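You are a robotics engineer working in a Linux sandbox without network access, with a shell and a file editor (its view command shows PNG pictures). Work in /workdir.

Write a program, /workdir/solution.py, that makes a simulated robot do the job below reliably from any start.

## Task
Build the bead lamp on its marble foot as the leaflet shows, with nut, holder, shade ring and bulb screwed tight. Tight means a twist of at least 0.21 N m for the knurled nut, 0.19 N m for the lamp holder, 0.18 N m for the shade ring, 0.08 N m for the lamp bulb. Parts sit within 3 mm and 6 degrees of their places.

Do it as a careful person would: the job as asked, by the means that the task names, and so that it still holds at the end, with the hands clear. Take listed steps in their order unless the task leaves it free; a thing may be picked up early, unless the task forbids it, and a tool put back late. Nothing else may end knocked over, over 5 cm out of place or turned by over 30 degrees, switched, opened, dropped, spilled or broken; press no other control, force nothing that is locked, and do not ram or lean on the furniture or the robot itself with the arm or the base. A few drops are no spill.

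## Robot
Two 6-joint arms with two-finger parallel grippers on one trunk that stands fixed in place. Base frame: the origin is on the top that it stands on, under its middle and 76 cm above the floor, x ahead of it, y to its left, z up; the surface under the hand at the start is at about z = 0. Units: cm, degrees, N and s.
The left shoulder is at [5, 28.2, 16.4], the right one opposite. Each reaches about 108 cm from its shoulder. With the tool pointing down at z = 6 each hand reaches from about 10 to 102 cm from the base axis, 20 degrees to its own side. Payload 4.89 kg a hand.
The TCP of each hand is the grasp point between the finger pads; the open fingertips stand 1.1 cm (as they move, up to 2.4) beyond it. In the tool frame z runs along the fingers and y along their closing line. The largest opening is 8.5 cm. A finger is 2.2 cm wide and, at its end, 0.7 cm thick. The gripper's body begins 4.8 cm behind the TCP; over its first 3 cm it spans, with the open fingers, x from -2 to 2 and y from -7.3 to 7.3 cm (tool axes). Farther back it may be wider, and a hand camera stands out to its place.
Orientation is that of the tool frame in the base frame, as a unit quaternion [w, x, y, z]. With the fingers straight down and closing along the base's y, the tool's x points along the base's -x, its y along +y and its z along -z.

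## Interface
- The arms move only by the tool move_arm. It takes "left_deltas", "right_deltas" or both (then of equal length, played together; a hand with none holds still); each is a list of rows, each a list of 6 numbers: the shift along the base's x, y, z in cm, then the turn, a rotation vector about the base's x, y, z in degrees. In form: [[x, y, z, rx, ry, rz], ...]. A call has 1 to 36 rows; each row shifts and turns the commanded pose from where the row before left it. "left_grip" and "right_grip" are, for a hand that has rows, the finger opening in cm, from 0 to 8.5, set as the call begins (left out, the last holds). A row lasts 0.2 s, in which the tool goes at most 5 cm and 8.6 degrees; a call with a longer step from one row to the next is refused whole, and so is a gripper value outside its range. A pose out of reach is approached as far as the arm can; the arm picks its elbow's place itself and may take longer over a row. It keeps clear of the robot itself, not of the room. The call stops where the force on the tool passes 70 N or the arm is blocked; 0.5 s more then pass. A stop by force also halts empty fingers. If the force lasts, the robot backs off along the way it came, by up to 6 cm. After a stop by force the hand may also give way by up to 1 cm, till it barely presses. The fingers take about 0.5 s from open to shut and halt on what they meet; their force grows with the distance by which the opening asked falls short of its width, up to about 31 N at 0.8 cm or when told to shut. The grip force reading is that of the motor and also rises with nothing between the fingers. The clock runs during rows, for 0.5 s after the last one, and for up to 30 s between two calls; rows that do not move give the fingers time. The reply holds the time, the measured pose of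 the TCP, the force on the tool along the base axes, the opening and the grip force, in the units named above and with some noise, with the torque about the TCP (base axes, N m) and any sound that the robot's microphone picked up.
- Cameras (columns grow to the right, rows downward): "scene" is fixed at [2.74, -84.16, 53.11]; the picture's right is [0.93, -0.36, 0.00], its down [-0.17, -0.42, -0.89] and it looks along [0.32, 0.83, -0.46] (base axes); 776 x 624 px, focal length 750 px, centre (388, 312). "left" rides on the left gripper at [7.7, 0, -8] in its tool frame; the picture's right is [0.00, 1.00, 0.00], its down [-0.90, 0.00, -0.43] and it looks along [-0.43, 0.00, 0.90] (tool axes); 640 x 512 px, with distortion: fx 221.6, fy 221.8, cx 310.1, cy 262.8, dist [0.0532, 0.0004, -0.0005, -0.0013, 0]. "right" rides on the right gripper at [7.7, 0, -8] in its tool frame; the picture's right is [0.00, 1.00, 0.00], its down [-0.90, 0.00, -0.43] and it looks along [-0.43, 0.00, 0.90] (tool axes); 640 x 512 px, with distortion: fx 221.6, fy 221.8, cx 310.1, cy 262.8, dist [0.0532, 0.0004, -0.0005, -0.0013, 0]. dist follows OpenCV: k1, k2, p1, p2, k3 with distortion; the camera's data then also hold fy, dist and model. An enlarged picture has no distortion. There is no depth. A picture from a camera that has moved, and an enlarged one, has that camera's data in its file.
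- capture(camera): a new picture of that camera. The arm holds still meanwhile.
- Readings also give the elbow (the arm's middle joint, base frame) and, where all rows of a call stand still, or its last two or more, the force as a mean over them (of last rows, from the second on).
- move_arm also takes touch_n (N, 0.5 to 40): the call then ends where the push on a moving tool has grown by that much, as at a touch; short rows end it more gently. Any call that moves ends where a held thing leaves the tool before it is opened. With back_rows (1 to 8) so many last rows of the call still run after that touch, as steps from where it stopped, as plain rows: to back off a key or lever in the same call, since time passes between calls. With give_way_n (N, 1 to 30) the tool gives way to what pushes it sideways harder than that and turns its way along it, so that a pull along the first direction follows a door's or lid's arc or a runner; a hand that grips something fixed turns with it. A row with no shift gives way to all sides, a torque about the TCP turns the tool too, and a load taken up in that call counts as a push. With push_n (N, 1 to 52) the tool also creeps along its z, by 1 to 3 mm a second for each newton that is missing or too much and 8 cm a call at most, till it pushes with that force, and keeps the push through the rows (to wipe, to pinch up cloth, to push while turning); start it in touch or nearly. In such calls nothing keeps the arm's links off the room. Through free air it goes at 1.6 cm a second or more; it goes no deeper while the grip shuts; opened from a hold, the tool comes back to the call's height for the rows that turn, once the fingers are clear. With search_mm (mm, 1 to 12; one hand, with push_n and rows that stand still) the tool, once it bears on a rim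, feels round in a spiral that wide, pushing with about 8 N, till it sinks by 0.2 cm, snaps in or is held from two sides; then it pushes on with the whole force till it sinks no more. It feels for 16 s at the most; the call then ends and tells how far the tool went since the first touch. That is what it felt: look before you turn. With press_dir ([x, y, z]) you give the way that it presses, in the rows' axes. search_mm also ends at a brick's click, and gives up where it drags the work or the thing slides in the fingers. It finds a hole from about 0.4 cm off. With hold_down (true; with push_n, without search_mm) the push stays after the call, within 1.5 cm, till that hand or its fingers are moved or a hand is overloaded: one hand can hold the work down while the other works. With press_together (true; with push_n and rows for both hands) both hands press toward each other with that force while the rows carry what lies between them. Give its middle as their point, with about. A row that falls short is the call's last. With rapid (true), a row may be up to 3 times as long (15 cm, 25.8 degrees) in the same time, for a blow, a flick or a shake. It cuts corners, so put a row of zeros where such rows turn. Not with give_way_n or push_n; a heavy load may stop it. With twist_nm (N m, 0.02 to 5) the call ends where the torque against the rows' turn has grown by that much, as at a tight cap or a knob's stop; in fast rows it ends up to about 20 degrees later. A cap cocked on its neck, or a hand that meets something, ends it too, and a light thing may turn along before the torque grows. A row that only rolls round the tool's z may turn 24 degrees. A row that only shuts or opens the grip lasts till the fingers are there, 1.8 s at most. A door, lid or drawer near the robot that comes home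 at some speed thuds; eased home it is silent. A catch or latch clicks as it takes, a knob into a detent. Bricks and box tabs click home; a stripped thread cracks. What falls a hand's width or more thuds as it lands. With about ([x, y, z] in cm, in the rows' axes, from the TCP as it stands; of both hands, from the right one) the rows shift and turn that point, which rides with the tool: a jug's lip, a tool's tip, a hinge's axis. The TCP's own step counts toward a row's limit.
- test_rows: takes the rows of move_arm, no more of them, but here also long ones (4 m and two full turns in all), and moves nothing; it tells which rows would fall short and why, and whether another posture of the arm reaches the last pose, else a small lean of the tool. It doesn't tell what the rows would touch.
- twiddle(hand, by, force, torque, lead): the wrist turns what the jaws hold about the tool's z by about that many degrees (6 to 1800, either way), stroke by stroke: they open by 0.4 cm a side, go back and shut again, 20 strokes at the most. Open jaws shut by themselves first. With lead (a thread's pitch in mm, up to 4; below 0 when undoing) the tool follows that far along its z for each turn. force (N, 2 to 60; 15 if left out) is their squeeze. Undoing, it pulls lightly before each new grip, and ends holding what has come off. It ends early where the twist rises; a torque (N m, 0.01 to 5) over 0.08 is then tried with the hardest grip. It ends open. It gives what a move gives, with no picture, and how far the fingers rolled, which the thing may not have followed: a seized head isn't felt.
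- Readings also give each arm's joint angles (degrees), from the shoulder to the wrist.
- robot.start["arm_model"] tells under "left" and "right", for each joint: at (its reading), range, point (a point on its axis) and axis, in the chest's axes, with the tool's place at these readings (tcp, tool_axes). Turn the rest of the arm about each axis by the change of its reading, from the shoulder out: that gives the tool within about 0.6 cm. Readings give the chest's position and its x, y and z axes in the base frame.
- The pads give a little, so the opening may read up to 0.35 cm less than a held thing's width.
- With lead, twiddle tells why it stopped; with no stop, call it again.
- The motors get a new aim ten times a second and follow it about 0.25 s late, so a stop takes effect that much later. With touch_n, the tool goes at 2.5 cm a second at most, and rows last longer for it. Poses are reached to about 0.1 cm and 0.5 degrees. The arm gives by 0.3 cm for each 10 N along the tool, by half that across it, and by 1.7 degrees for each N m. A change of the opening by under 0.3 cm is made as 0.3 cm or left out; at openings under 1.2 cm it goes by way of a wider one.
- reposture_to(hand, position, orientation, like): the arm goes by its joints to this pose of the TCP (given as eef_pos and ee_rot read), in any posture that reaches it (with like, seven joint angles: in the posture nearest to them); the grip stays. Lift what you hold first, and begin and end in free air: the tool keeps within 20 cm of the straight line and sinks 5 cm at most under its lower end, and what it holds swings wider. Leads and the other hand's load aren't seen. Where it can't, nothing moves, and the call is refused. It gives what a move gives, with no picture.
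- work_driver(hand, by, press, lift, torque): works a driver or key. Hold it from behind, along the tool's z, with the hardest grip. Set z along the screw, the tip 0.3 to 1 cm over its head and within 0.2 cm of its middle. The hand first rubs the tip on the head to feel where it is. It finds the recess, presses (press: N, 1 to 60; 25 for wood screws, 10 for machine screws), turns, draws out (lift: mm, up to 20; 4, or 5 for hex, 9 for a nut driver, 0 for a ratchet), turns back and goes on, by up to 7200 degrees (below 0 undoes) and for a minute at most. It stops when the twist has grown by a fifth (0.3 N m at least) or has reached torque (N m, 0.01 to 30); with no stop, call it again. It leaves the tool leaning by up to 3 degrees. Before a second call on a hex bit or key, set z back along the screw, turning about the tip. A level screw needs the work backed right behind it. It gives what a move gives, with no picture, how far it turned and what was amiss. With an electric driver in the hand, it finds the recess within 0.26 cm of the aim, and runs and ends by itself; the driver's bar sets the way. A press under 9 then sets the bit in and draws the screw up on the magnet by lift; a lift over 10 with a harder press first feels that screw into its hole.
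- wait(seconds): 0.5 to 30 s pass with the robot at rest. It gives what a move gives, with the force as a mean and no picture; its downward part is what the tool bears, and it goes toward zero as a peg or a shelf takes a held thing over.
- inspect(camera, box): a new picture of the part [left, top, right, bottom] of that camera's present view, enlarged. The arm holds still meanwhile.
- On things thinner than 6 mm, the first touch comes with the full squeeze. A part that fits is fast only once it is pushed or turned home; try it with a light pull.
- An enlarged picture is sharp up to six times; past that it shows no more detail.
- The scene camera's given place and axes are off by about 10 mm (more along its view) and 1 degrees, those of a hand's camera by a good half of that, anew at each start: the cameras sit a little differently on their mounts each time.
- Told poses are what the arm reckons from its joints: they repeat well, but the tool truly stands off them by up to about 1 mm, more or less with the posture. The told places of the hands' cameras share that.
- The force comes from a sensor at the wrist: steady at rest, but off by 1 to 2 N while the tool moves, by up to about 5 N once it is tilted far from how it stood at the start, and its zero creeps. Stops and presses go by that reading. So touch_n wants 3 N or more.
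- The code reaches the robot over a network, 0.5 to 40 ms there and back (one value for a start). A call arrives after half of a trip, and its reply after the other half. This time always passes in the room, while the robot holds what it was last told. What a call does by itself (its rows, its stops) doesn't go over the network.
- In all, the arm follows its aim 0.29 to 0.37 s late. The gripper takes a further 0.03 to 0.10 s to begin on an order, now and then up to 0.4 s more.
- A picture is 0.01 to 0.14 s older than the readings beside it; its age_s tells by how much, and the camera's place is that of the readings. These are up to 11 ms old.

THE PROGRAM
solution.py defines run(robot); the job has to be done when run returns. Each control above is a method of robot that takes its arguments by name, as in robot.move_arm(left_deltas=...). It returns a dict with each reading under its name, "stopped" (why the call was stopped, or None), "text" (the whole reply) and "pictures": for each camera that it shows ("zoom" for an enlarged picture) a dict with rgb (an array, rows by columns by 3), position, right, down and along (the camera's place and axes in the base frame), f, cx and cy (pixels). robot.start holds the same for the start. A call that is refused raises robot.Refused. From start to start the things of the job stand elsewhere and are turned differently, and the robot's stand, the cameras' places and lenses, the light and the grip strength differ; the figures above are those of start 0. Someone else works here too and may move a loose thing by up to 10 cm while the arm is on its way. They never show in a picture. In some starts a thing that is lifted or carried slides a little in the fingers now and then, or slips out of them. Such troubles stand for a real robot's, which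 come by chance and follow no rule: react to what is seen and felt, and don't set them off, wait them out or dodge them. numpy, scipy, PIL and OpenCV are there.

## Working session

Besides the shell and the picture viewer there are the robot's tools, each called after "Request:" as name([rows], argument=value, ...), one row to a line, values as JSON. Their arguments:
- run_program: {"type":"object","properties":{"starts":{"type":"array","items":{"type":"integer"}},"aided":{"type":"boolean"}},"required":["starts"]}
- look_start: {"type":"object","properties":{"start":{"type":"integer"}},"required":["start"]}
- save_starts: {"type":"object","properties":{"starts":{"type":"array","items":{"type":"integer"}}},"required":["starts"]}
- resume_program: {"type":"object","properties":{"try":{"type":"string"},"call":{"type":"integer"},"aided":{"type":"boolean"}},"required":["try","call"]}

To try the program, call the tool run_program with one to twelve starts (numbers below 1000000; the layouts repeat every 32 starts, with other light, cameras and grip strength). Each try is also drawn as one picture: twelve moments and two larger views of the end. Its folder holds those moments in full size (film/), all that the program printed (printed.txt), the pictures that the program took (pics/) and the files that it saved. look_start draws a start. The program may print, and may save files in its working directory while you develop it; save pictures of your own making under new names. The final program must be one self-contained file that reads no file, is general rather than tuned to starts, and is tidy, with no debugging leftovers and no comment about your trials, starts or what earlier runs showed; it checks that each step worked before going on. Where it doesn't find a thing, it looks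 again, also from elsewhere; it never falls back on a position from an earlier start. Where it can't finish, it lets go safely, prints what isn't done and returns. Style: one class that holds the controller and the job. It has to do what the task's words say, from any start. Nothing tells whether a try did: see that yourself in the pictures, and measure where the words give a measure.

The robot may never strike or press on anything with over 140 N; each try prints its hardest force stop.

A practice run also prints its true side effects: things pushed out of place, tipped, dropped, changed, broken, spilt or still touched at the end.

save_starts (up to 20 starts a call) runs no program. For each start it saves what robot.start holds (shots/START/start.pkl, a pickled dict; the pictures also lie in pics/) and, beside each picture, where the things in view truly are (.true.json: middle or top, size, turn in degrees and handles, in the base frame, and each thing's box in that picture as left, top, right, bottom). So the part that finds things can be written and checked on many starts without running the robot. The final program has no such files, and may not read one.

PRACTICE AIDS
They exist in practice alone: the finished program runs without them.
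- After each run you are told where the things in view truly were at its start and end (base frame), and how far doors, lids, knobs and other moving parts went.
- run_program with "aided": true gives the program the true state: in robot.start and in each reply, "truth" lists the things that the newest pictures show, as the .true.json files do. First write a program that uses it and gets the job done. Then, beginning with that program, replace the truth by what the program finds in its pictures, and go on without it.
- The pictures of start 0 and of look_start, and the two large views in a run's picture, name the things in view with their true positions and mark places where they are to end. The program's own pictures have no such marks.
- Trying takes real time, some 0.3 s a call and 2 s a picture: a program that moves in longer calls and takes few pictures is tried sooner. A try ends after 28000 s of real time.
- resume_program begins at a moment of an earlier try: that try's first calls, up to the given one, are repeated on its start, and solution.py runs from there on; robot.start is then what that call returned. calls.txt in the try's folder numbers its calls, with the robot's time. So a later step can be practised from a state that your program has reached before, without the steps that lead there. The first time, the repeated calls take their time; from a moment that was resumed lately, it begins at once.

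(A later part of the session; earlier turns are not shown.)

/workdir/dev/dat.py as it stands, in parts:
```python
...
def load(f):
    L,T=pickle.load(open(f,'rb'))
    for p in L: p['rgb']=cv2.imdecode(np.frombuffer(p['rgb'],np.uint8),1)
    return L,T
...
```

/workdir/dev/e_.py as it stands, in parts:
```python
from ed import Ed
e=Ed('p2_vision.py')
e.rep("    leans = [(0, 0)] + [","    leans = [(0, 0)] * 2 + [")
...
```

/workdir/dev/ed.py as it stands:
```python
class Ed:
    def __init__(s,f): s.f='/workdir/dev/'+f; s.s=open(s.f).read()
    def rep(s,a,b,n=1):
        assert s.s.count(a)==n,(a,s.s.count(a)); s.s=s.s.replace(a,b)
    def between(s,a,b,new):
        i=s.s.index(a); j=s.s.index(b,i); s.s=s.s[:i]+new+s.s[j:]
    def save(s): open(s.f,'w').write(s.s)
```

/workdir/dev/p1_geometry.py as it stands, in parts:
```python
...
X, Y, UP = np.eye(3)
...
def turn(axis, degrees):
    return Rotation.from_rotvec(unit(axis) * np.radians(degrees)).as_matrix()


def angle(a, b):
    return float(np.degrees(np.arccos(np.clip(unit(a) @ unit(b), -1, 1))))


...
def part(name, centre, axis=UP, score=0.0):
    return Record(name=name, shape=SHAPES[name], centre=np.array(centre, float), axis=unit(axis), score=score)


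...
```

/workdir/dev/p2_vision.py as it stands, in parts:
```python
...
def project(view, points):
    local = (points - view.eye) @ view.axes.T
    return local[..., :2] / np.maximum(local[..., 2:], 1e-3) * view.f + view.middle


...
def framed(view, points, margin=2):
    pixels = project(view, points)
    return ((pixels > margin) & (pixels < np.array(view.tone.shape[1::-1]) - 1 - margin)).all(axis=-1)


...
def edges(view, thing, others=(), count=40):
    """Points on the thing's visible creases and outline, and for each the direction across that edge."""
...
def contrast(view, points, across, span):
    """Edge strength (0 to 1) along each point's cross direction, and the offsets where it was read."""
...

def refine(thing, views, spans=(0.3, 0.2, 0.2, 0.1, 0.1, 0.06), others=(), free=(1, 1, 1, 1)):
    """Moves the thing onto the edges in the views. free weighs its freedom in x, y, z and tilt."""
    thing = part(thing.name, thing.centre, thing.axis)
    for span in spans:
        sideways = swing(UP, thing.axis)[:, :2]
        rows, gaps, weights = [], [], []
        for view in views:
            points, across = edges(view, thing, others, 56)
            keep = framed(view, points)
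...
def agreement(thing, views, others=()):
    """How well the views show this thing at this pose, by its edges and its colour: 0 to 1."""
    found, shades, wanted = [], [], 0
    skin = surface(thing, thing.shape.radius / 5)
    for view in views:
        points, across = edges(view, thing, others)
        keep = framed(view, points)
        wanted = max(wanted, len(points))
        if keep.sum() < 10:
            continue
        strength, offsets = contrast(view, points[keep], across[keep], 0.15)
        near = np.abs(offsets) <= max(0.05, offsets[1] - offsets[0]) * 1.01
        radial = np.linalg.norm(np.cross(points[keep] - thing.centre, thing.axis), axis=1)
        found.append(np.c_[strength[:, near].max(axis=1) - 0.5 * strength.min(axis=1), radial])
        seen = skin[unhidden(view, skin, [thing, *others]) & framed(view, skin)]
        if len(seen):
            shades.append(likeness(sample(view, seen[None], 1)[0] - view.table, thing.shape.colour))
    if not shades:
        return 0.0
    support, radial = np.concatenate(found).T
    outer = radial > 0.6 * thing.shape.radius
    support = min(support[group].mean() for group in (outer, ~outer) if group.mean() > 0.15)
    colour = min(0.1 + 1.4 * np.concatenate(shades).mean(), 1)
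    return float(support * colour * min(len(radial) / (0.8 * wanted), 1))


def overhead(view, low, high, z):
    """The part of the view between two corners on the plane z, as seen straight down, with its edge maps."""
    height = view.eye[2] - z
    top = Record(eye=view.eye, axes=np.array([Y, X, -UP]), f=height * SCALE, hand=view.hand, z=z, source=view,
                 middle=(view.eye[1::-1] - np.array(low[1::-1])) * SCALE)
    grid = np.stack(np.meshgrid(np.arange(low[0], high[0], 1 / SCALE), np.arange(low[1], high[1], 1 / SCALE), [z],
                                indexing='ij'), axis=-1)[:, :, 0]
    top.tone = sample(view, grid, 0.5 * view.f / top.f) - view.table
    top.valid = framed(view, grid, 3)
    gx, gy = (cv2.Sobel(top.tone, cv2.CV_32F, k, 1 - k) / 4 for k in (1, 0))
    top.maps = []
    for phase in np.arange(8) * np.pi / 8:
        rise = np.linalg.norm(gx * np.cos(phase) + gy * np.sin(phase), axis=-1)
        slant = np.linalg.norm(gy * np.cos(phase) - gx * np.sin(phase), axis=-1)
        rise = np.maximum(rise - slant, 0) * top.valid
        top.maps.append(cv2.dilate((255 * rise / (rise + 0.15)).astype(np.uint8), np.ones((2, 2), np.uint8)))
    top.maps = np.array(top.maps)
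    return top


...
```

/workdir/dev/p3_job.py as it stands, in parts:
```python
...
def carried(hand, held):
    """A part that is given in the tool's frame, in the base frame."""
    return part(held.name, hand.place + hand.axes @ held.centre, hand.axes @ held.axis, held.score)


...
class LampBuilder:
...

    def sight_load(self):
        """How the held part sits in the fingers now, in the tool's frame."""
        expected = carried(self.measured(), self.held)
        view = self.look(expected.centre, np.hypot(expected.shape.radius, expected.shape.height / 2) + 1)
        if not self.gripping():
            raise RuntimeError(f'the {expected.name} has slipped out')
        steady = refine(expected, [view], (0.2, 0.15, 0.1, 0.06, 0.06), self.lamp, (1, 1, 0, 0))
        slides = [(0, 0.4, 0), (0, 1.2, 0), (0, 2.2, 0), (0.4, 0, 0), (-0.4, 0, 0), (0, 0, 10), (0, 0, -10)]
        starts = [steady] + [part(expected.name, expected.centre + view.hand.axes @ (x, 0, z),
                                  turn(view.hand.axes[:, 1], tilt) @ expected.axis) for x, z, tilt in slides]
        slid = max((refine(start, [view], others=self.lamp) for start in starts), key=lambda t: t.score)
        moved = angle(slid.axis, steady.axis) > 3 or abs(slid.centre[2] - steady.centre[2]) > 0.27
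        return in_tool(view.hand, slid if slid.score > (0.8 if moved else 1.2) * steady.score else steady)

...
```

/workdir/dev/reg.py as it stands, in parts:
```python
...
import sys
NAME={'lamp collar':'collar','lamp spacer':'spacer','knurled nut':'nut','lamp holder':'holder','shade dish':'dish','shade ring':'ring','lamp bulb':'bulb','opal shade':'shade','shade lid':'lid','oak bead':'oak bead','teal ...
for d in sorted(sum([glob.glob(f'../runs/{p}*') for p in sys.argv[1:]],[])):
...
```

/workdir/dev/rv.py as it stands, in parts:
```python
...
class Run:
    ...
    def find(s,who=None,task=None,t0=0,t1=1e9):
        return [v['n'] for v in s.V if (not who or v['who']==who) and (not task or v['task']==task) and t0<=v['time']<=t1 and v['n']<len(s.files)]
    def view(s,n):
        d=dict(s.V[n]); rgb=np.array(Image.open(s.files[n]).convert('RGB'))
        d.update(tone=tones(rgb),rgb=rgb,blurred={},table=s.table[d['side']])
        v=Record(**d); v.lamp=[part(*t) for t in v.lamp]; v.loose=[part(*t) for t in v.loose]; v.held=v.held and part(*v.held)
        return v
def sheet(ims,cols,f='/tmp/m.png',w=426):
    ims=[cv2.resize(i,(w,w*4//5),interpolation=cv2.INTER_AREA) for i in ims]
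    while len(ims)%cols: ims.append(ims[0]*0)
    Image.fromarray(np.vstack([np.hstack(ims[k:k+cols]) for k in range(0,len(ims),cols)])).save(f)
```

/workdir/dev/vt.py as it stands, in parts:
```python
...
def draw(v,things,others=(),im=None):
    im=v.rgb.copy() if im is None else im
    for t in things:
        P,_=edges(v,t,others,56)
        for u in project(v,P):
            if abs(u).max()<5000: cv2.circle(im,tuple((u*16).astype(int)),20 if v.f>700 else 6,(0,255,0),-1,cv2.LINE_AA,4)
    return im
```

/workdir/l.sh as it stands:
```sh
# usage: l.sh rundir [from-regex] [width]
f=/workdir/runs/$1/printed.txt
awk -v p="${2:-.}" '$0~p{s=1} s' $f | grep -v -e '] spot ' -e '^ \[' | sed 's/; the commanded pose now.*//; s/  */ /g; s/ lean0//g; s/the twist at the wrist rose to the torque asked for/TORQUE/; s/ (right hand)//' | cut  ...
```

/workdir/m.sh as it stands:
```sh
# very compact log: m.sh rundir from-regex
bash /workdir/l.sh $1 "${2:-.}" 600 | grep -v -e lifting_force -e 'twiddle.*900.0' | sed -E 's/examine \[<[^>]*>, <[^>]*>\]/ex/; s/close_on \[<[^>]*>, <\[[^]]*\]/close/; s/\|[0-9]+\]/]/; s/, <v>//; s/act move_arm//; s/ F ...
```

View /tmp/m.png

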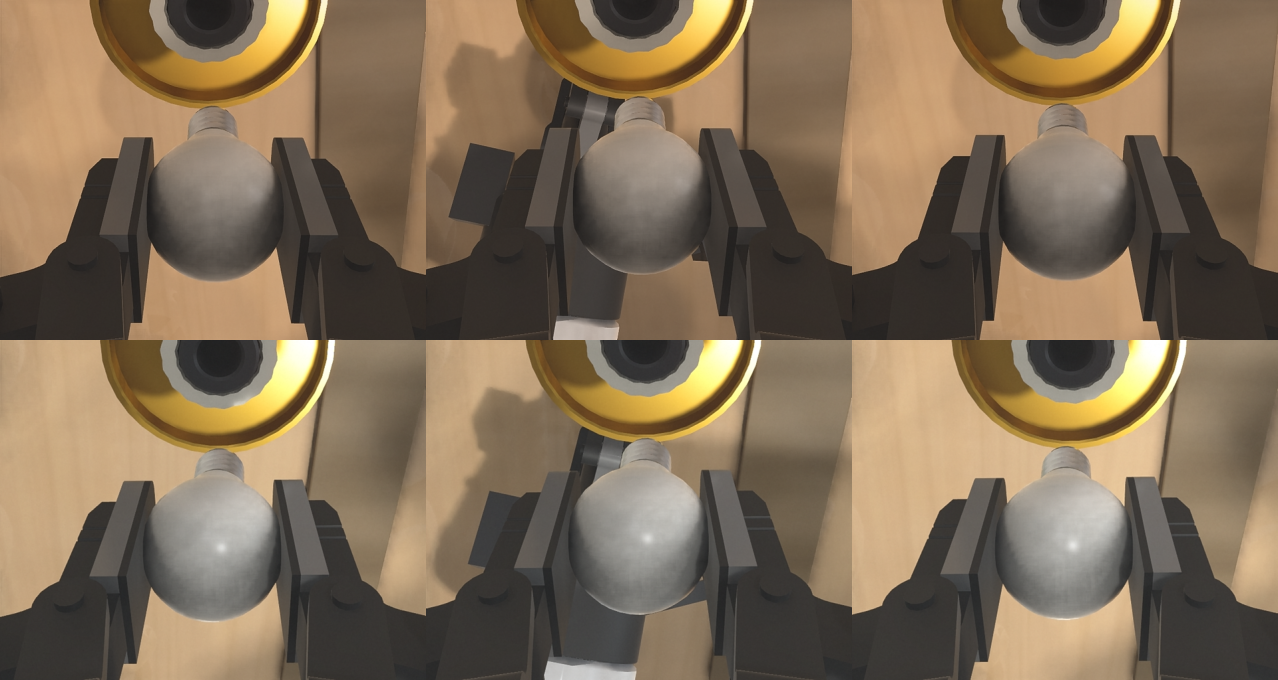

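```bash
cd /workdir; python - <<'E'
import re,glob,collections
n=collections.Counter()
for f in sorted(glob.glob('runs/03[01]_*/printed.txt')):
    for l in open(f):
        m=re.search(r'^\[(\d+)\|.*sight_load.*<([a-z ]+) \[([^\]]*)\] t([\d.]+) s([\d.]+)>.*TRUE d\[([^\]]*)\] t(\d+)',l)
        if m:
            t,name,c,te,s,d,tt=m.groups(); d=[float(x) for x in d.split()]; n[name]+=1
            if name!='bulb' and (float(te)>2.5 or int(tt)>2 or max(map(abs,d))>0.2 or float(s)<0.45): print(f[9:17],t,name,c,'est',te,'true',tt,'s',s,d)
print(n)
E
cd dev; python - <<'E'
from rv import *
ims=[]
for name in ('031_start151','031_start150'):
    R=Run(name); ns=R.find('sight_load','bulb')
    for n in ns[:3]:
        v=R.view(n); expected=carried(v.hand,v.held)
        steady = refine(expected, [v], (0.2, 0.15, 0.1, 0.06, 0.06), v.lamp, (1, 1, 0, 0))
        slides = [(0, 0.4, 0), (0, 1.2, 0), (0, 2.2, 0), (0.4, 0, 0), (-0.4, 0, 0), (0, 0, 10), (0, 0, -10)]
        starts = [steady] + [part(expected.name, expected.centre + v.hand.axes @ (x, 0, z), turn(v.hand.axes[:, 1], tilt) @ expected.axis) for x, z, tilt in slides]
        fits=[refine(s,[v],others=v.lamp) for s in starts]
        print(n,f'{steady.score:.2f}',[f'{angle(f.axis,UP):.0f}:{f.score:.2f}' for f in fits])
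        ims.append(draw(v,[max(fits,key=lambda t:t.score)]))
sheet(ims,3)
E
```

```text
start66/ 347 red bead 0.04 0.01 1.49 est 3.4 true 2 s 0.55 [0.08, 0.02, 0.06]
start76/ 1045 ring -0.17  0.04  2.01 est 0.1 true 0 s 0.53 [0.01, 0.12, -0.23]
start76/ 1056 ring -0.23  0.06  2.01 est 0.1 true 0 s 0.57 [-0.02, 0.17, -0.32]
start76/ 1521 lid 0.02 0.01 2.62 est 3.2 true 0 s 0.57 [0.12, -0.04, -0.01]
start77/ 316 teal bead -0.03 -0.05  1.2  est 0.2 true 1 s 0.42 [-0.02, -0.05, 0.01]
start77/ 965 holder  0.04 -0.07  2.52 est 0.3 true 0 s 0.44 [0.08, 0.02, 0.0]
start78/ 1546 lid 0.03 0.   2.27 est 5.9 true 0 s 0.62 [-0.02, 0.03, 0.21]
start78/ 1555 lid  0.04 -0.04  2.27 est 5.9 true 0 s 0.56 [-0.03, -0.04, 0.26]
start132 332 teal bead  0.02 -0.01  1.3  est 0.0 true 0 s 0.42 [0.04, -0.04, -0.03]
start135 261 teal bead -0.04  0.04  1.13 est 9.1 true 9 s 0.45 [0.0, 0.03, -0.02]
start135 981 dish  0.05 -3.87  2.82 est 2.8 true 5 s 0.52 [-0.1, -0.05, 0.07]
start135 991 dish -0.03 -3.87  2.82 est 2.8 true 0 s 0.60 [-0.05, -0.02, -0.11]
start143 168 oak bead -0.09 -0.05  0.84 est 0.1 true 1 s 0.67 [0.22, -0.06, -0.02]
start143 468 nut  0.35 -0.05  2.52 est 3.5 true 3 s 0.79 [0.05, 0.06, 0.1]
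start143 479 nut  0.34 -0.02  2.52 est 3.5 true 3 s 0.76 [-0.0, 0.04, 0.09]
start145 1214 shade  0.04 -0.    4.18 est 0.6 true 1 s 0.39 [-0.03, -0.02, 0.71]
start146 412 nut -0.02  0.06  2.44 est 3.2 true 1 s 0.77 [-0.06, -0.07, 0.07]
start146 423 nut -0.03  0.07  2.44 est 3.2 true 1 s 0.74 [-0.08, -0.04, 0.05]
start148 343 teal bead -0.04 -0.12  1.24 est 0.3 true 0 s 0.42 [0.09, -0.12, -0.04]
start149 1385 lid 0.   0.01 2.53 est 3.8 true 0 s 0.62 [-0.12, 0.06, 0.02]
start150 376 red bead -0.08  0.03  1.95 est 6.9 true 1 s 0.51 [0.04, -0.01, -0.32]
start151 741 holder  0.02 -0.04  2.52 est 0.2 true 0 s 0.44 [0.02, 0.08, -0.04]
start154 250 teal bead 0.09 0.06 1.27 est 0.4 true 0 s 0.43 [-0.09, 0.04, -0.02]
start154 1599 lid  0.04 -0.01  2.44 est 3.8 true 0 s 0.63 [0.0, -0.02, 0.15]
start154 1607 lid  0.1  -0.03  2.44 est 3.8 true 0 s 0.67 [-0.08, -0.05, 0.22]
start155 264 teal bead  0.2  -0.06  1.27 est 0.1 true 0 s 0.49 [-0.22, -0.06, -0.03]
start155 359 red bead  0.14 -0.05  1.56 est 0.3 true 0 s 0.51 [-0.21, 0.02, 0.05]
Counter({'bulb': 74, 'nut': 42, 'spacer': 41, 'ring': 41, 'shade': 41, 'holder': 40, 'dish': 40, 'lid': 36, 'red bead': 22, 'collar': 21, 'oak bead': 21, 'teal bead': 21})
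92 0.55 ['1:0.58', '4:0.49', '4:0.23', '0:0.07', '11:0.38', '4:0.34', '4:0.49', '10:0.67']
94 0.63 ['11:0.57', '10:0.63', '12:0.40', '4:0.22', '0:0.56', '11:0.57', '1:0.66', '18:0.68']
97 0.59 ['1:0.58', '4:0.47', '4:0.20', '6:0.20', '3:0.39', '10:0.66', '4:0.48', '10:0.66']
95 0.48 ['2:0.60', '5:0.47', '1:0.21', '5:0.24', '5:0.47', '12:0.63', '5:0.47', '12:0.63']
97 0.60 ['12:0.55', '12:0.60', '12:0.34', '11:0.25', '4:0.60', '12:0.56', '1:0.59', '24:0.70']
100 0.56 ['1:0.56', '1:0.58', '3:0.20', '8:0.13', '9:0.41', '11:0.58', '9:0.41', '11:0.58']
```

View /tmp/m.png

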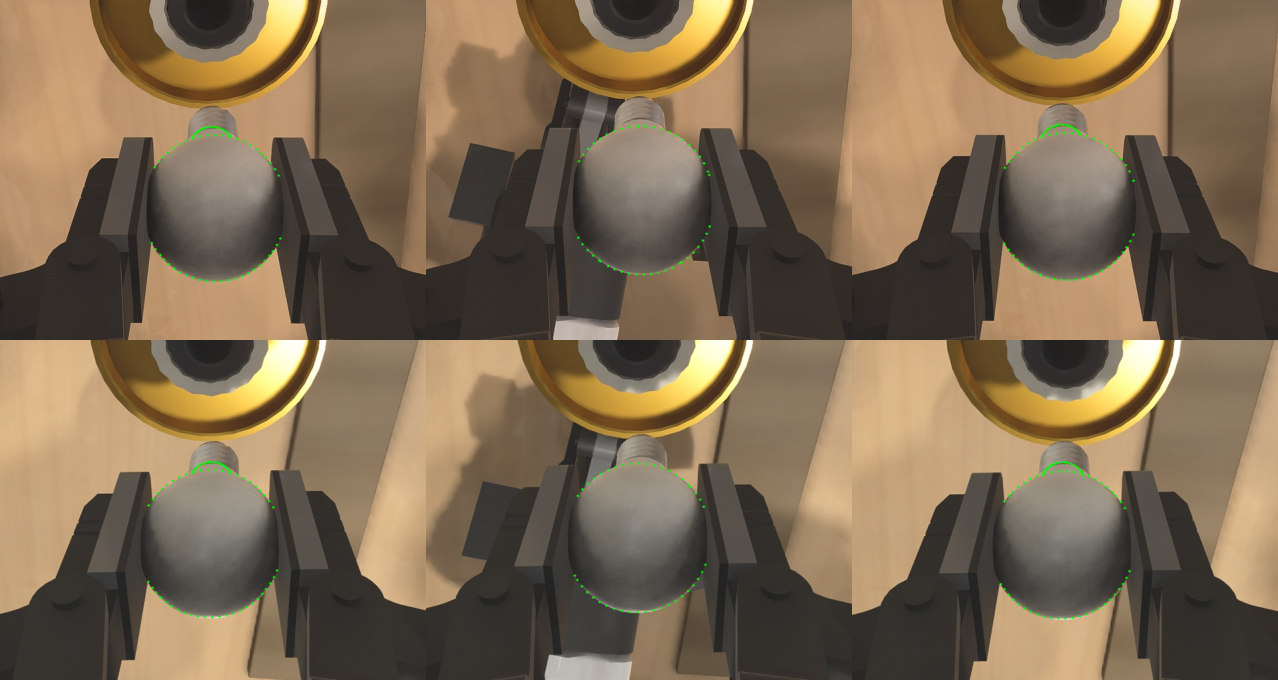

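```bash
cd /workdir; bash m.sh 031_start145 'bulb: done' 150 | awk '/shade: done/{exit}{print}'; echo ====;  bash m.sh 030_start76 'dish: done' 150 | awk '/ring: done/{exit}{print}' | head -20;  echo; for r in runs/031_*; do echo == $r; grep -E 'Setback|not where|bears|thud|crack|Stopped|set_down|-> False' $r/printed.txt | sed -E 's/.*((nut|holder|ring|bulb): bears) a twist of/\1/; s/ \[<([a-z ]*) .*-> False/ \1 False/; s/\|[0-9]+\]/]/; s/ \[\] -> None//; s/ N m//' | cut -c1-70 | head -22 | tr '\n' ';'; echo; done
```

```text
bulb: done
[1200] ex -> [<shade [ 41.81 -33.56 4.5 ] t0.0 s0.73>] d[-0.09 0.04 0. ] t0
[1208] close yaw-0>] -> True right o7.44 <shade [0. 0. 1.88] t0.1 s0.73>
[1214] load <shade [ 0.04 -0. 4.18] t0.6 s0.39> d[-0.03 -0.02 0.71] t1
[1221]  right [38.2, 13.26, 8.56]: touch
[1227] set_down 
[1231] ex -> [<shade [38.18 13.29 3.7 ] t0.0 s0.64>] d[-0.02 -0.01 0. ] t0
[1239] close yaw-0>] -> True right o7.44 <shade [0.04 0. 1.88] t0.4 s0.64>
[1245] load <shade [0.09 0.05 1.88] t0.4 s0.62> d[-0.08 -0.01 -0.05] t1
[1245] guide True [35.16 -0.81] d[ 0.06 -0.11 0. ] t0
[1254]  right [35.24, -0.85, 19.46]: touch
[1254] load <shade [0.12 0.04 1.88] t0.4 s0.70> d[-0.17 -0.01 -0.02] t0
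[1254] slip_on [shade] -> True 13.88
[1262] in_place [shade] -> True <shade [35.21 -0.86 17.58] t0.5 s0.70> d[-0.09 -0.06 -0.02] t0
====
dish: done
[1031] ex -> [<ring [ 23.4 -15.31 1.6 ] t0.0 s0.77>] d[-0. -0.11 0. ] t0
[1038] close yaw-0>] -> True right o3.96 <ring [-0.01 0. 2.01] t0.1 s0.77>
[1045] load <ring [-0.17 0.04 2.01] t0.1 s0.53> d[ 0.01 0.12 -0.23] t0
[1045] guide True [32.05 -3.06] d[ 0.05 -0.06 -0. ] t0
[1054]  left [33.42, 2.31, 3.8] F [-8.5, -0.7, 29.8] Mz 0.12 o 0.0 
[1056] load <ring [-0.23 0.06 2.01] t0.1 s0.57> d[-0.02 0.17 -0.32] t0
[1056] guide True [32.05 -3.06] d[ 0.05 -0.06 -0. ] t0
[1063]  right [32.06, -3.18, 18.11]: touch
[1065]  right [32.07, -3.22, 18.12]: touch
[1065] start_thread [ring] -> False 15.31
[1070] load <ring [ 0.04 -0.01 1.78] t0.3 s0.67> d[ 0.07 -0.06 -0.06] t0
[1070] guide True [32.05 -3.08] d[ 0.05 -0.08 -0. ] t0
[1078]  right [32.01, -3.06, 17.0]: touch
[1084]  right [32.05, -3.05, 16.91] F [2.1, 1.0, 2.3] Mz 0.06 o 3.89 
[1090] start_thread [ring] -> True 14.33
[1168] act twiddle right [32.05, -3.07, 16.79] F [1.4, -1.1, -0.7] Mz 0.01 o 5.81 fingers rolled: 843.0 strokes: 7 stopped: TORQUE
0.02 0.22 0.16 0.30 ring: bears a twist of 0.28 N m
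[1194] in_place [ring] -> True <ring [32.05 -3.05 14.63] t0.1 s0.80> d[ 0.05 -0.05 -0.07] t0

== runs/031_start132
[145] set_down ;[313] set_down ;[362] close_on spacer False left o0.0 None;The spacer is not where it was.;[468] set_down ;nut: bears 0.28;holder: bears 0.29;ring: bears 0.43;bulb: bears 0.12;
== runs/031_start135
[274] set_down ;[337] set_down ;nut: bears 0.28;holder: bears 0.28;ring: bears 0.26;[1219] set_down ;bulb: bears 0.12;
== runs/031_start139
[228] set_down ;[333] set_down ;nut: bears 0.26;nut: bears 0.27;holder: bears 0.28;ring: bears 0.33;bulb: bears 0.14;[1476] set_down ;
== runs/031_start143
[346] close_on nut False right o0.0 None;[364] close_on nut False right o4.48 None;[380] close_on nut False right o4.48 None;[395] close_on nut False right o4.52 None;Setback: the nut could not be picked up;[419] close_on nut False right o4.52 None;[432] close_on nut False right o4.48 None;[446] close_on nut False right o4.52 None;[494] start_thread [nut] -> False 13.10;Setback: the nut has slipped out;nut: bears 0.19;nut: bears 0.23;nut: bears 0.22;nut: bears 0.22;nut: bears 0.22;nut: bears 0.22;[1773] set_down ;holder: bears 0.30;ring: bears 0.29;Setback: the bulb and the lamp could not be lined up;[2248] set_down ;[2287] start_thread [bulb] -> False 15.49;
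== runs/031_start145
nut: bears 0.29;holder: bears 0.29;ring: bears 0.25;bulb: bears 0.12;[1227] set_down ;
== runs/031_start146
nut: bears 0.17;nut: bears 0.22;nut: bears 0.24;holder: bears 0.29;ring: bears 0.29;bulb: bears 0.13;
== runs/031_start148
[258] set_down ;[322] set_down ;[389] set_down ;nut: bears 0.24;nut: bears 0.27;holder: bears 0.26;ring: bears 0.31;bulb: bears 0.12;
== runs/031_start149
[182] slip_on [oak bead] -> False 12.91;[311] set_down ;nut: bears 0.30;holder: bears 0.27;ring: bears 0.25;bulb: bears 0.14;[1320] set_down ;
== runs/031_start150
[322] set_down ;[390] set_down ;nut: bears 0.30;holder: bears 0.28;ring: bears 0.27;Setback: the bulb and the lamp could not be lined up;[1200] set_down ;[1239] start_thread [bulb] -> False 15.62;Setback: the bulb and the lamp could not be lined up;[1267] set_down ;bulb: bears 0.12;[1470] set_down ;
== runs/031_start151
[355] set_down ;nut: bears 0.28;holder: bears 0.26;ring: bears 0.35;Setback: the bulb and the lamp could not be lined up;[1109] set_down ;Setback: the bulb and the lamp could not be lined up;[1160] set_down ;Setback: the bulb and the lamp could not be lined up;[1212] set_down ;Setback: the bulb and the lamp could not be lined up;[1263] set_down ;[1301] start_thread [bulb] -> False 15.59;Setback: the bulb and the lamp could not be lined up;[1327] set_down ;Setback: the bulb and the lamp could not be lined up;[1378] set_down ;Stopped: the bulb and the lamp could not be lined up. Not done: bulb, ;[1429] set_down ;
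== runs/031_start154
[294] set_down ;nut: bears 0.20;nut: bears 0.24;nut: bears 0.26;holder: bears 0.32;ring: bears 0.26;bulb: bears 0.13;
== runs/031_start155
[150] slip_on [collar] -> False 12.93;[341] set_down ;nut: bears 0.29;holder: bears 0.29;ring: bears 0.25;bulb: bears 0.13;
```

```bash
cd /workdir/dev; cat > bt.py <<'E'
from rv import *
import sys
def explained(thing, view, others=(), tau=0.3):
    points, across = edges(view, thing, others, 120)
    keep = framed(view, points)
    if keep.sum() < 10: return np.zeros(3)
    points, across = points[keep], across[keep]
    strength, offsets = contrast(view, points, across, 0.15)
    support = strength[:, np.abs(offsets) <= 0.05].max(axis=1) - 0.5 * strength.min(axis=1)
    flat = project(view, points) * np.linalg.norm(thing.centre - view.eye) / view.f
    crowd = np.maximum(1 - np.linalg.norm(flat[:, None] - flat, axis=-1) / 0.3, 0).sum(axis=1)
    return np.array([((support - t) / crowd).sum() * 0.3 for t in (0.2,0.3,0.4)])
def signed(f,v):
    a=f.axis@v.hand.axes; return np.degrees(np.arctan2(a[0],-a[2]))
for d in sorted(glob.glob('/workdir/runs/03[01]_*')):
    R=Run(os.path.basename(d)); ns=R.find('sight_load','bulb')[:2]
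    first=R.view(ns[0]).held
    for n in ns:
        v=R.view(n); expected=carried(v.hand,first)
        tt=[t['tilt'] for t in v.truth if t['name']=='lamp bulb']
        steady = refine(expected, [v], (0.2, 0.15, 0.1, 0.06, 0.06), v.lamp, (1, 1, 0, 0))
        g=expected.centre+1.2*expected.axis
        starts=[steady]
        for tilt in range(-24,25,6):
            ax=turn(v.hand.axes[:, 1], tilt) @ expected.axis; starts.append(part('bulb',g-1.2*ax,ax))
        fits=[refine(s,[v],others=v.lamp) for s in starts]
        ev=np.array([explained(f,v,v.lamp) for f in fits]); sg=np.array([signed(f,v) for f in fits])
        out=[]
        for k in range(3):
            b=ev[:,k].argmax(); o=[j for j in range(len(fits)) if abs(sg[j]-sg[b])>3]; j=max(o,key=lambda j:ev[j,k])
            out.append(f'{sg[b]:3.0f}:{ev[b,k]:.1f}|{sg[j]:3.0f}:{ev[j,k]:.1f}')
        print(d[-8:],tt,f'score->{sg[np.argmax([f.score for f in fits])]:3.0f}  steady {signed(steady,v):.0f}:{explained(steady,v,v.lamp)[1]:.1f} ','   '.join(out))
E
python bt.py
```

```text
start121 [4] score-> 27  steady -0:3.5   -4:5.2| 11:4.8    -4:4.2| 11:3.7    -4:3.2| 11:2.7
start121 [4] score-> -5  steady -0:2.6   -5:5.1|-11:4.5    -5:4.1|-11:3.5    -5:3.1|-11:2.5
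_start64 [1] score-> 27  steady -0:3.7   -1:4.7| 13:4.5    -1:3.8| 13:3.5    -1:2.8| 13:2.5
_start64 [1] score-> 24  steady -0:3.8    0:4.8| -5:4.3     0:3.8| -5:3.4     0:2.8| -5:2.4
_start66 [5] score-> 23  steady -0:2.9   -6:4.5|  9:4.2    -6:3.6|  9:3.2    -6:2.7|  9:2.3
_start66 [5] score-> -4  steady -0:2.8   -4:4.6|  9:4.1    -4:3.7|  9:3.2    -4:2.8|  9:2.2
_start72 [4] score-> 23  steady -0:2.8   -3:4.5| 10:4.2    -3:3.5| 10:3.2    -3:2.6| 10:2.3
_start72 [4] score-> -4  steady -0:3.2   -4:5.5| -8:4.7    -4:4.5| -8:3.7    -4:3.5| -8:2.8
_start76 [5] score-> 23  steady 0:2.8   -0:4.7| 13:4.5    -0:3.8| 13:3.5    -0:2.8| 13:2.6
_start76 [4] score->  0  steady 0:2.7    0:4.9| 13:4.4     0:3.9| 13:3.5     0:2.9| 13:2.5
_start77 [1] score-> 23  steady 0:3.4   -0:4.5| 12:4.0    -0:3.6| 12:3.1    -0:2.6| 12:2.2
_start77 [1] score-> 18  steady 0:3.1    1:4.3| 12:3.9     1:3.4| 12:3.0     1:2.4| 12:2.1
_start78 [6] score-> 20  steady -0:3.0   -5:4.7|  7:4.2    -5:3.8|  7:3.3    -5:2.8|  7:2.3
_start78 [6] score-> -6  steady -0:2.8   -6:5.0|-11:4.4    -6:4.0|-11:3.5    -6:3.1|-11:2.5
_start88 [1] score-> 25  steady 0:3.7    0:4.8| 14:4.4     0:3.9| 14:3.5     0:2.9| 14:2.5
_start88 [1] score-> 22  steady 0:4.2    2:5.1| -3:4.9     2:4.1| -3:3.9     2:3.1| -3:2.9
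start132 [1] score-> 24  steady -0:3.8   -1:5.0| 12:4.5    -1:4.1| 12:3.6    -1:3.1| 12:2.7
start132 [1] score-> 28  steady -0:3.9    0:4.8| 12:4.5     0:3.9| 12:3.6     0:3.0| 12:2.7
start135 [3] score-> 24  steady 0:3.4   -3:5.1| 12:4.5    -3:4.1| 12:3.5    -3:3.1| 12:2.5
start135 [3] score-> -3  steady 0:2.6   -3:5.0| 12:4.3    -3:4.1| 12:3.3    -3:3.1| 12:2.4
start139 [1] score-> 24  steady 0:3.8   -0:4.8| 12:4.3    -0:3.8| 12:3.4    -0:2.9| 13:2.5
start139 [1] score-> 24  steady 0:3.6   -0:4.8| 12:4.4    -0:3.9| 12:3.6    -0:2.9| 12:2.7
start143 [2] score-> 21  steady -0:3.2   -0:4.5| 11:3.9    -2:3.5| 11:3.1    -2:2.5| 11:2.3
start143 [2] score-> 18  steady -0:4.0   -1:5.1| 11:4.6    -1:4.2| 11:3.8    -1:3.2| 11:3.0
start145 [1] score-> 24  steady -0:3.5   -1:4.7| 12:4.3    -1:3.8| 12:3.4    -1:2.8| 12:2.5
start145 [1] score-> -1  steady -0:4.1   -1:5.1| -8:4.8    -1:4.2| -8:3.9    -1:3.3| -8:2.9
start146 [1] score-> 24  steady 0:3.7   -0:4.8| 13:4.4    -0:3.9| 13:3.4    -0:2.9| 13:2.5
start146 [1] score-> -0  steady 0:4.3    0:5.5| -4:5.0     0:4.5| -4:4.0     0:3.5| -4:3.0
start148 [0] score-> 22  steady 0:3.8   -1:4.6| 11:4.1    -1:3.7| 11:3.3    -1:2.8| 11:2.4
start148 [1] score-> 26  steady 0:3.5   -0:4.6| -6:4.2    -0:3.6| 12:3.3    -0:2.7| 12:2.4
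start149 [0] score-> 25  steady -0:3.8   -0:4.8| 13:4.4    -0:3.9| 13:3.5    -0:2.9| 13:2.6
start149 [1] score-> -0  steady -0:4.0   -0:5.0| 14:4.3    -0:4.0| 14:3.4    -0:3.1| 14:2.5
start150 [1] score-> 22  steady 0:3.6    0:4.9| 11:4.4     0:4.0| 11:3.6     0:3.0| 11:2.7
start150 [1] score-> 25  steady 0:3.5    0:5.1| -9:4.4     0:4.1| 12:3.5     0:3.1| 12:2.7
start151 [1] score-> 20  steady -0:3.5   -0:4.6| 11:4.2    -0:3.7| 11:3.3    -0:2.7| 11:2.5
start151 [1] score-> 23  steady -0:3.8   -1:5.1| 11:4.4    -1:4.1| 11:3.6    -1:3.1| 11:2.7
start154 [1] score-> 27  steady -0:4.1   -1:5.1| 12:4.6    -1:4.1| 12:3.7    -1:3.2| 12:2.8
start154 [1] score-> -0  steady -0:3.9   -0:5.0| 12:4.5    -0:4.1| 12:3.6    -0:3.1| 12:2.7
start155 [1] score-> 29  steady -0:3.9   -1:4.9| 12:4.2    -1:3.9| 12:3.3    -1:3.0| 12:2.5
start155 [1] score-> 27  steady -0:4.0   -0:5.0| -6:4.6    -0:4.1| 12:3.7    -0:3.1| 12:2.9
```

```bash
cd /workdir/dev; cat > /tmp/e.py <<'E'
import sys; sys.path.insert(0,'/workdir/dev')
from ed import Ed
e=Ed('p2_vision.py')
e.rep("""def refine(thing, views,""","""def backing(view, points, across):
    \"\"\"How clearly the view shows an edge at each of these points.\"\"\"
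    strength, offsets = contrast(view, points, across, 0.15)
    near = np.abs(offsets) <= max(0.05, offsets[1] - offsets[0]) * 1.01
    return strength[:, near].max(axis=1) - 0.5 * strength.min(axis=1)


def refine(thing, views,""")
e.rep("""        strength, offsets = contrast(view, points[keep], across[keep], 0.15)
        near = np.abs(offsets) <= max(0.05, offsets[1] - offsets[0]) * 1.01
        radial""","""        radial""")
e.rep("np.c_[strength[:, near].max(axis=1) - 0.5 * strength.min(axis=1), radial]","np.c_[backing(view, points[keep], across[keep]), radial]")
e.rep("""def overhead(view,""","""def explained(thing, view, others=()):
    \"\"\"How much edge in the view the thing accounts for; a pose that hides a part of it accounts for less.\"\"\"
    points, across = edges(view, thing, others, 120)
    keep = framed(view, points)
    if keep.sum() < 10:
        return 0.0
    flat = project(view, points[keep]) * np.linalg.norm(thing.centre - view.eye) / view.f
    crowding = np.maximum(1 - np.linalg.norm(flat[:, None] - flat, axis=-1) / 0.3, 0).sum(axis=1)
    return float(((backing(view, points[keep], across[keep]) - 0.3) / crowding).sum())


def overhead(view,""")
e.save()
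E
python /tmp/e.py; cat > st.py <<'E'
from rv import *
import sys
NAME={'lamp collar':'collar','lamp spacer':'spacer','knurled nut':'nut','lamp holder':'holder','shade dish':'dish','shade ring':'ring','lamp bulb':'bulb','opal shade':'shade','shade lid':'lid','oak bead':'oak bead','teal bead':'teal bead','red bead':'red bead'}
out=[]
for d in sorted(glob.glob('/workdir/runs/03[01]_*'))[int(sys.argv[1])::2]:
    R=Run(os.path.basename(d)); nb=R.find('sight_load','bulb'); first=R.view(nb[0]).held
    for n in R.find('sight_load'):
        if n in nb[2:]: continue
        v=R.view(n); expected=carried(v.hand,first if n in nb else v.held)
        T=[t for t in v.truth if NAME.get(t['name'])==expected.name]
        if not T: continue
        t=min(T,key=lambda t:np.linalg.norm(np.array(t['centre'])-expected.centre))
        steady = refine(expected, [v], (0.2, 0.15, 0.1, 0.06, 0.06), v.lamp, (1, 1, 0, 0))
        slides = [(0, 0.4, 0), (0, 1.2, 0), (0, 2.2, 0), (0,3.0,0), (0,-0.4,0), (0.4, 0, 0), (-0.4, 0, 0), (0, 0, 10), (0, 0, -10)]
        starts = [steady] + [part(expected.name, expected.centre + v.hand.axes @ (x, 0, z), turn(v.hand.axes[:, 1], tilt) @ expected.axis) for x, z, tilt in slides]
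        fits=[steady]+[refine(s,[v],others=v.lamp) for s in starts]
        out.append(dict(run=os.path.basename(d),n=n,name=expected.name,true=t,fits=[(f.centre,f.axis,f.score,explained(f,v,v.lamp)) for f in fits]))
pickle.dump(out,open(f'/tmp/st{sys.argv[1]}.pkl','wb'))
E
export OMP_NUM_THREADS=1; (python st.py 0 & python st.py 1; wait); ls -la /tmp/st?.pkl
```

```text
-rw-r--r-- 1 agent agent 343902 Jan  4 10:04 /tmp/st0.pkl
-rw-r--r-- 1 agent agent 329100 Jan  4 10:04 /tmp/st1.pkl
```

```bash
cd /workdir/dev; cat > st2.py <<'E'
from rv import *
D=pickle.load(open('/tmp/st0.pkl','rb'))+pickle.load(open('/tmp/st1.pkl','rb'))
def moved(a,b): return angle(a[1],b[1])>3 or abs(a[0][2]-b[0][2])>0.27
def old(F):
    s=max(F[1:],key=lambda f:f[2]); return s if s[2]>(0.8 if moved(s,F[0]) else 1.2)*F[0][2] else F[0]
def new(k1,k2,power=0):
    def f(F):
        m=lambda f:f[3]*f[2]**power
        s=max(F[1:],key=m); return s if m(s)>(k1 if moved(s,F[0]) else k2)*m(F[0]) else F[0]
    return f
def rep(tag,rule,show=False):
    bad=[];E=[]
    for d in D:
        f=rule(d['fits']); e=f[0]-d['true']['centre']; dt=abs(angle(f[1],UP)-d['true']['tilt']); E.append((np.hypot(*e[:2]),abs(e[2]),dt))
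        if dt>2.8 or abs(e[2])>0.22 or np.hypot(*e[:2])>0.21 or f[2]<0.4: bad.append(f"{d['run'][-3:]} {d['n']} {d['name']} e{e.round(2)} est{angle(f[1],UP):.1f} true{d['true']['tilt']} s{f[2]:.2f} x{f[3]:.1f} steady s{d['fits'][0][2]:.2f} x{d['fits'][0][3]:.1f} best x{max(g[3] for g in d['fits']):.1f}")
    print(tag,len(bad),np.sqrt((np.array(E)**2).mean(axis=0)).round(3))
    if show: print('\n'.join(bad))
rep('old',old); rep('steady',lambda F:F[0])
for p in (0,):
  for k in ((1,1),(1,1.1),(1.05,1.05),(1.1,1.1),(1.15,1.15),(1.2,1.2),(1.3,1.3),(1.1,1.3),(1.5,1.5)): rep((k,p),new(*k,p))
rep('1.15',new(1.15,1.15),True)
E
python st2.py
```

```text
old 18 [0.12 0.23 1.16]
steady 34 [0.13 0.28 0.99]
((1, 1), 0) 12 [0.14 0.24 1.22]
((1, 1.1), 0) 7 [0.14 0.23 0.93]
((1.05, 1.05), 0) 9 [0.14 0.23 0.97]
((1.1, 1.1), 0) 7 [0.14 0.23 0.93]
((1.15, 1.15), 0) 7 [0.14 0.23 0.94]
((1.2, 1.2), 0) 8 [0.14 0.23 0.96]
((1.3, 1.3), 0) 11 [0.14 0.23 1.04]
((1.1, 1.3), 0) 8 [0.14 0.23 0.95]
((1.5, 1.5), 0) 19 [0.14 0.23 1.24]
1.15 7 [0.14 0.23 0.94]
154 109 lid e[-0.08 -0.05  0.22] est0.2 true0 s0.67 x34.8 steady s0.67 x34.8 best x34.8
t72 100 bulb e[ 0.09 -0.64  0.56] est3.3 true4 s0.60 x12.0 steady s0.37 x9.4 best x12.0
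143 29 oak bead e[ 0.22 -0.06 -0.02] est0.4 true1 s0.67 x29.2 steady s0.67 x29.2 best x29.2
143 77 nut e[0.22 1.93 4.53] est16.5 true0 s0.18 x1.2 steady s0.13 x-2.9 best x1.2
146 71 nut e[-0.03 -0.31  0.32] est0.1 true1 s0.76 x20.7 steady s0.76 x20.7 best x22.1
155 48 teal bead e[-0.22 -0.06 -0.03] est0.2 true0 s0.49 x21.9 steady s0.49 x21.9 best x21.9
155 62 red bead e[-0.21  0.02  0.05] est0.3 true0 s0.51 x18.1 steady s0.51 x18.1 best x18.3
```

```bash
cd /workdir; bash m.sh 030_start72 'ring: done' 150 | awk '/bulb: done/{exit}{print}'; echo ====; bash m.sh 031_start143 'red bead: done' 210 | awk '/nut: done/{exit}{print}'; echo; bash m.sh 031_start146 'red bead: done' 150 | head -6
```

```text
ring: done
[1176] ex -> [<bulb [ 30.07 -14.89 1.9 ] t72.8 s0.67>] d[ 0.07 0.01 -0.2 ] t76
[1185] close yaw14>] -> True left o1.4 <bulb [-2.16 0. 1.4 ] t107.2 s0.67>
[1208] close yaw-50>] -> True right o3.08 <bulb [0.05 0. 2.07] t0.3 s0.45>
[1216] hand_over 
[1221] load <bulb [ 0.77 -0.04 1.52] t3.3 s0.60> d[ 0.09 -0.64 0.56] t4
[1221] guide True [31.89 1.8 ] d[ 0.09 -0.1 0. ] t0
[1230]  left [33.29, 7.24, 3.8] F [-6.3, 0.5, 28.6] Mz 0.06 o 0.0 
[1232] load <bulb [ 0.29 -0.07 2.03] t4.1 s0.73> d[ 0.08 -0.08 0.03] t4
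[1232] guide True [31.89 1.8 ] d[ 0.09 -0.1 0. ] t0
[1242]  right [31.86, 1.93, 19.57]: touch
[1248]  right [31.85, 1.85, 19.39] F [-1.2, 6.7, 4.0] Mz 0.0 o 3.08 
[1254] start_thread [bulb] -> True 14.55
[1330] act twiddle right [31.86, 1.89, 18.54] F [-0.6, 0.5, 0.2] Mz -0.03 o 4.48 fingers rolled: 849.0 strokes: 7 stopped: TORQUE
-0.02 -0.03 0.09 0.08 0.09 0.10 bulb: bears a twist of 0.13 N m
[1366] in_place [bulb] -> True <bulb [31.6 1.85 16.72] t3.1 s0.87> d[-0.1 -0.05 0.12] t0
====
red bead: done
[338] ex -> [<nut [17.92 16.73 0.96] t18.9 s0.66>] d[ 0.02 -0.07 -0.04] t22
[346] close yaw-60>] -> False right o0.0 None
[356] ex -> [<nut [17.14 16.53 0.5 ] t0.0 s0.67>] d[0.04 0.03 0. ] t0
[364]  right [17.16, 16.47, 2.98]: touch
[364] close yaw60>] -> False right o4.48 None
[374] ex -> [<nut [17.09 16.44 0.5 ] t0.0 s0.69>] d[-0.01 -0.06 0. ] t0
[380]  right [17.15, 16.47, 2.92]: touch
[380] close yaw-75>] -> False right o4.48 None
[390] ex -> [<nut [17.11 16.53 0.5 ] t0.0 s0.64>] d[0.01 0.03 0. ] t0
[395]  right [17.09, 16.57, 2.95]: touch
[395] close yaw45>] -> False right o4.52 None
Setback: the nut could not be picked up
[413] ex -> [<nut [17.07 16.42 0.5 ] t0.0 s0.68>] d[-0.03 -0.08 0. ] t0
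[419]  right [17.08, 15.81, 2.96]: touch
[419] close yaw-90>] -> False right o4.52 None
[426] ex -> [<nut [17.1 16.46 0.5 ] t0.0 s0.69>] d[ 0. -0.04 0. ] t0
[432]  right [17.49, 16.02, 2.92]: touch
[432] close yaw-45>] -> False right o4.48 None
[440] ex -> [<nut [17.11 16.44 0.5 ] t0.0 s0.68>] d[ 0.01 -0.06 0. ] t0
[446]  right [17.11, 17.06, 2.95]: touch
[446] close yaw-90>] -> False right o4.52 None
[453] ex -> [<nut [17.09 16.47 0.5 ] t0.0 s0.65>] d[-0.01 -0.03 0. ] t0
[460] close yaw-60>] -> True right o2.76 <nut [-0.07 0. 2.61] t0.9 s0.65>
[468] load <nut [ 0.35 -0.05 2.52] t3.5 s0.79> d[0.05 0.06 0.1 ] t3
[468] guide True [31.68 1.87] d[ 0.08 -0.03 0.05] t0
[477]  left [33.05, 7.32, 3.79] F [-7.3, 2.1, 31.6] Mz -0.01 o 0.0 
[479] load <nut [ 0.34 -0.02 2.52] t3.5 s0.76> d[-0. 0.04 0.09] t3
[479] guide True [31.66 1.93] d[0.06 0.03 0.05] t0
[486]  right [31.82, 2.34, 15.26]: touch
[487]  right [31.82, 2.33, 15.5]: the held thing left the tool; the commanded pose is now the measured one
[494] start_thread [nut] -> False 13.10
Setback: the nut has slipped out
[515] in_place [nut] -> True <nut [31.75 1.83 12.53] t0.7 s0.69> d[ 0.15 -0.07 -0.07] t0
[525]  left [33.18, 7.21, 3.8] F [-6.2, 4.3, 31.9] Mz 0.0 o 0.0 
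[699] act twiddle right [31.67, 1.86, 14.0] F [0.9, 0.5, -0.4] Mz -0.01 o 4.4 fingers rolled: 403.0 strokes: 6 stopped: TORQUE
-0.00 0.09 0.10 0.09 0.12 0.12 0.14 0.14 0.12 0.12 0.10 0.07 0.04 -0.01 -0.04 0.08 0.08 0.15 0.16 0.18 0.17 0.16 0.16 0.13 0.12 0.08 0.05 -0.01 -0.06 0.07 0.07 0.14 nut: bears a twist of 0.19 N m
[933] act twiddle right [31.59, 1.85, 14.1] F [1.4, -0.1, -0.4] Mz 0.0 o 4.24 fingers rolled: 668.0 strokes: 8 stopped: TORQUE
0.00 0.23 0.22 0.20 0.19 0.18 0.16 0.13 0.11 0.07 0.04 0.01 -0.06 0.02 0.04 0.20 0.19 0.20 0.19 0.18 0.15 0.11 0.09 0.07 0.02 -0.03 -0.06 0.12 0.14 0.22 0.21 0.20 nut: bears a twist of 0.23 N m
[1109] act twiddle right [31.69, 1.82, 14.0] F [0.9, -1.2, -0.7] Mz 0.0 o 4.24 fingers rolled: 49.0 strokes: 2 stopped: TORQUE
0.01 0.16 0.14 0.15 0.08 0.03 0.01 -0.03 -0.05 0.01 0.23 0.21 0.20 0.20 0.17 0.14 0.12 0.08 0.05 0.00 -0.05 0.01 -0.02 0.22 0.22 0.22 0.19 0.17 0.14 0.15 0.10 0.06 nut: bears a twist of 0.22 N m
[1286] act twiddle right [31.65, 1.7, 13.99] F [1.5, -0.9, -0.3] Mz 0.01 o 4.32 fingers rolled: 9.0 strokes: 2 stopped: TORQUE
0.02 0.16 0.16 0.15 0.12 0.07 0.06 -0.03 -0.06 -0.05 0.17 0.19 0.24 0.21 0.18 0.15 0.11 0.09 0.05 0.03 -0.01 -0.05 0.12 0.11 0.20 0.21 0.20 0.16 0.10 0.13 0.09 0.07 nut: bears a twist of 0.22 N m
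[1512] act twiddle right [31.58, 1.83, 14.1] F [1.8, 0.1, -0.2] Mz 0.01 o 4.32 fingers rolled: 582.0 strokes: 7
0.01 0.03 0.19 0.17 0.12 0.10 0.06 0.02 -0.01 -0.05 0.06 0.06 0.23 0.21 0.23 0.21 0.18 0.14 0.09 0.08 0.03 -0.00 -0.07 0.03 0.07 0.20 0.22 0.20 0.18 0.14 0.13 0.10 nut: bears a twist of 0.22 N m
[1724] act twiddle right [31.45, 1.79, 14.01] F [1.2, -0.3, -0.4] Mz 0.0 o 4.4 fingers rolled: 270.0 strokes: 5 stopped: TORQUE
0.00 0.22 nut: bears a twist of 0.22 N m
[1740] in_place [nut] -> True <nut [31.74 1.82 11.67] t3.0 s0.67> d[ 0.14 -0.08 -0.03] t0

red bead: done
[397] ex -> [<nut [19.77 33.25 1.3 ] t0.0 s0.67>] d[-0.03 -0.05 0. ] t0
[407] close yaw135>] -> True right o2.81 <nut [-0.03 0. 2.19] t0.3 s0.67>
[412] load <nut [-0.02 0.06 2.44] t3.2 s0.77> d[-0.06 -0.07 0.07] t1
[412] guide True [34.75 3.32] d[-0.05 0.02 0.05] t0
[421]  left [36.2, 8.72, 3.8] F [-6.6, 1.8, 32.7] Mz -0.15 o 0.0 
```

```bash
cd /workdir/dev; python - <<'E'
import pickle,glob,re
for d in sorted(glob.glob('/workdir/runs/03[01]_*')):
    V=pickle.load(open(d+'/views.pkl','rb')); s=[]; last=None
    for v in V:
        for t in v['truth']:
            if t['name']=='lamp foot':
                k=(t['yaw'],*t['centre'][:2])
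                if last is None or abs(k[0]-last[0])>1.5 or abs(k[1]-last[1])+abs(k[2]-last[2])>0.25: s.append(f"{v['task']}@{v['time']:.0f}:{k[0]:.0f}({k[1]},{k[2]})"); last=k
    print(d[-8:],' '.join(s))
E
ls /workdir/runs/031_start143/ | head; tail -3 /workdir/runs/031_start143/calls.txt
```

```text
start121 collar@12:-92(34.6,1.3) ring@1712:-94(34.5,1.4)
_start64 collar@12:-94(34.7,-1.4) nut@1280:-96(34.7,-1.5)
_start66 collar@12:-95(31.0,-3.7) holder@831:-97(31.0,-3.7)
_start72 collar@11:-83(31.8,1.9) bulb@1363:-87(31.7,1.9)
_start76 collar@12:-91(32.0,-3.0)
_start77 collar@11:-90(30.0,-6.1) nut@938:-92(29.9,-6.1)
_start78 collar@13:-98(31.5,-12.5) nut@750:-100(31.3,-12.4) bulb@1480:-102(31.3,-12.5)
_start88 collar@12:-83(32.4,0.4) nut@2696:-86(32.3,0.3)
start132 collar@13:-91(32.0,-4.8) bulb@1344:-100(31.6,-4.8)
start135 collar@12:-90(31.1,-7.7) ring@1163:-92(31.1,-7.7)
start139 collar@12:-95(34.5,2.3) holder@1037:-97(34.5,2.2)
start143 collar@12:-94(31.6,1.9) ring@2186:-96(31.6,1.9)
start145 collar@12:-83(35.2,-0.7)
start146 collar@12:-83(34.8,3.3) holder@1264:-85(34.8,3.3)
start148 collar@15:-84(31.1,-9.8) holder@1186:-86(31.1,-9.8)
start149 collar@12:-83(34.2,-2.7) bulb@1276:-86(34.1,-2.7)
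start150 collar@13:-97(33.9,-6.6) holder@898:-99(33.8,-6.6)
start151 collar@11:-85(34.2,0.6)
start154 collar@12:-97(31.9,-8.1) ring@1378:-99(31.8,-8.2)
start155 collar@12:-94(31.9,4.6)
calls.txt
film
film.png
pics
printed.txt
solution.py
views.pkl
1660 2640.4 s test_rows
1661 2645.0 s move_arm
1662 2647.0 s reposture_to
```

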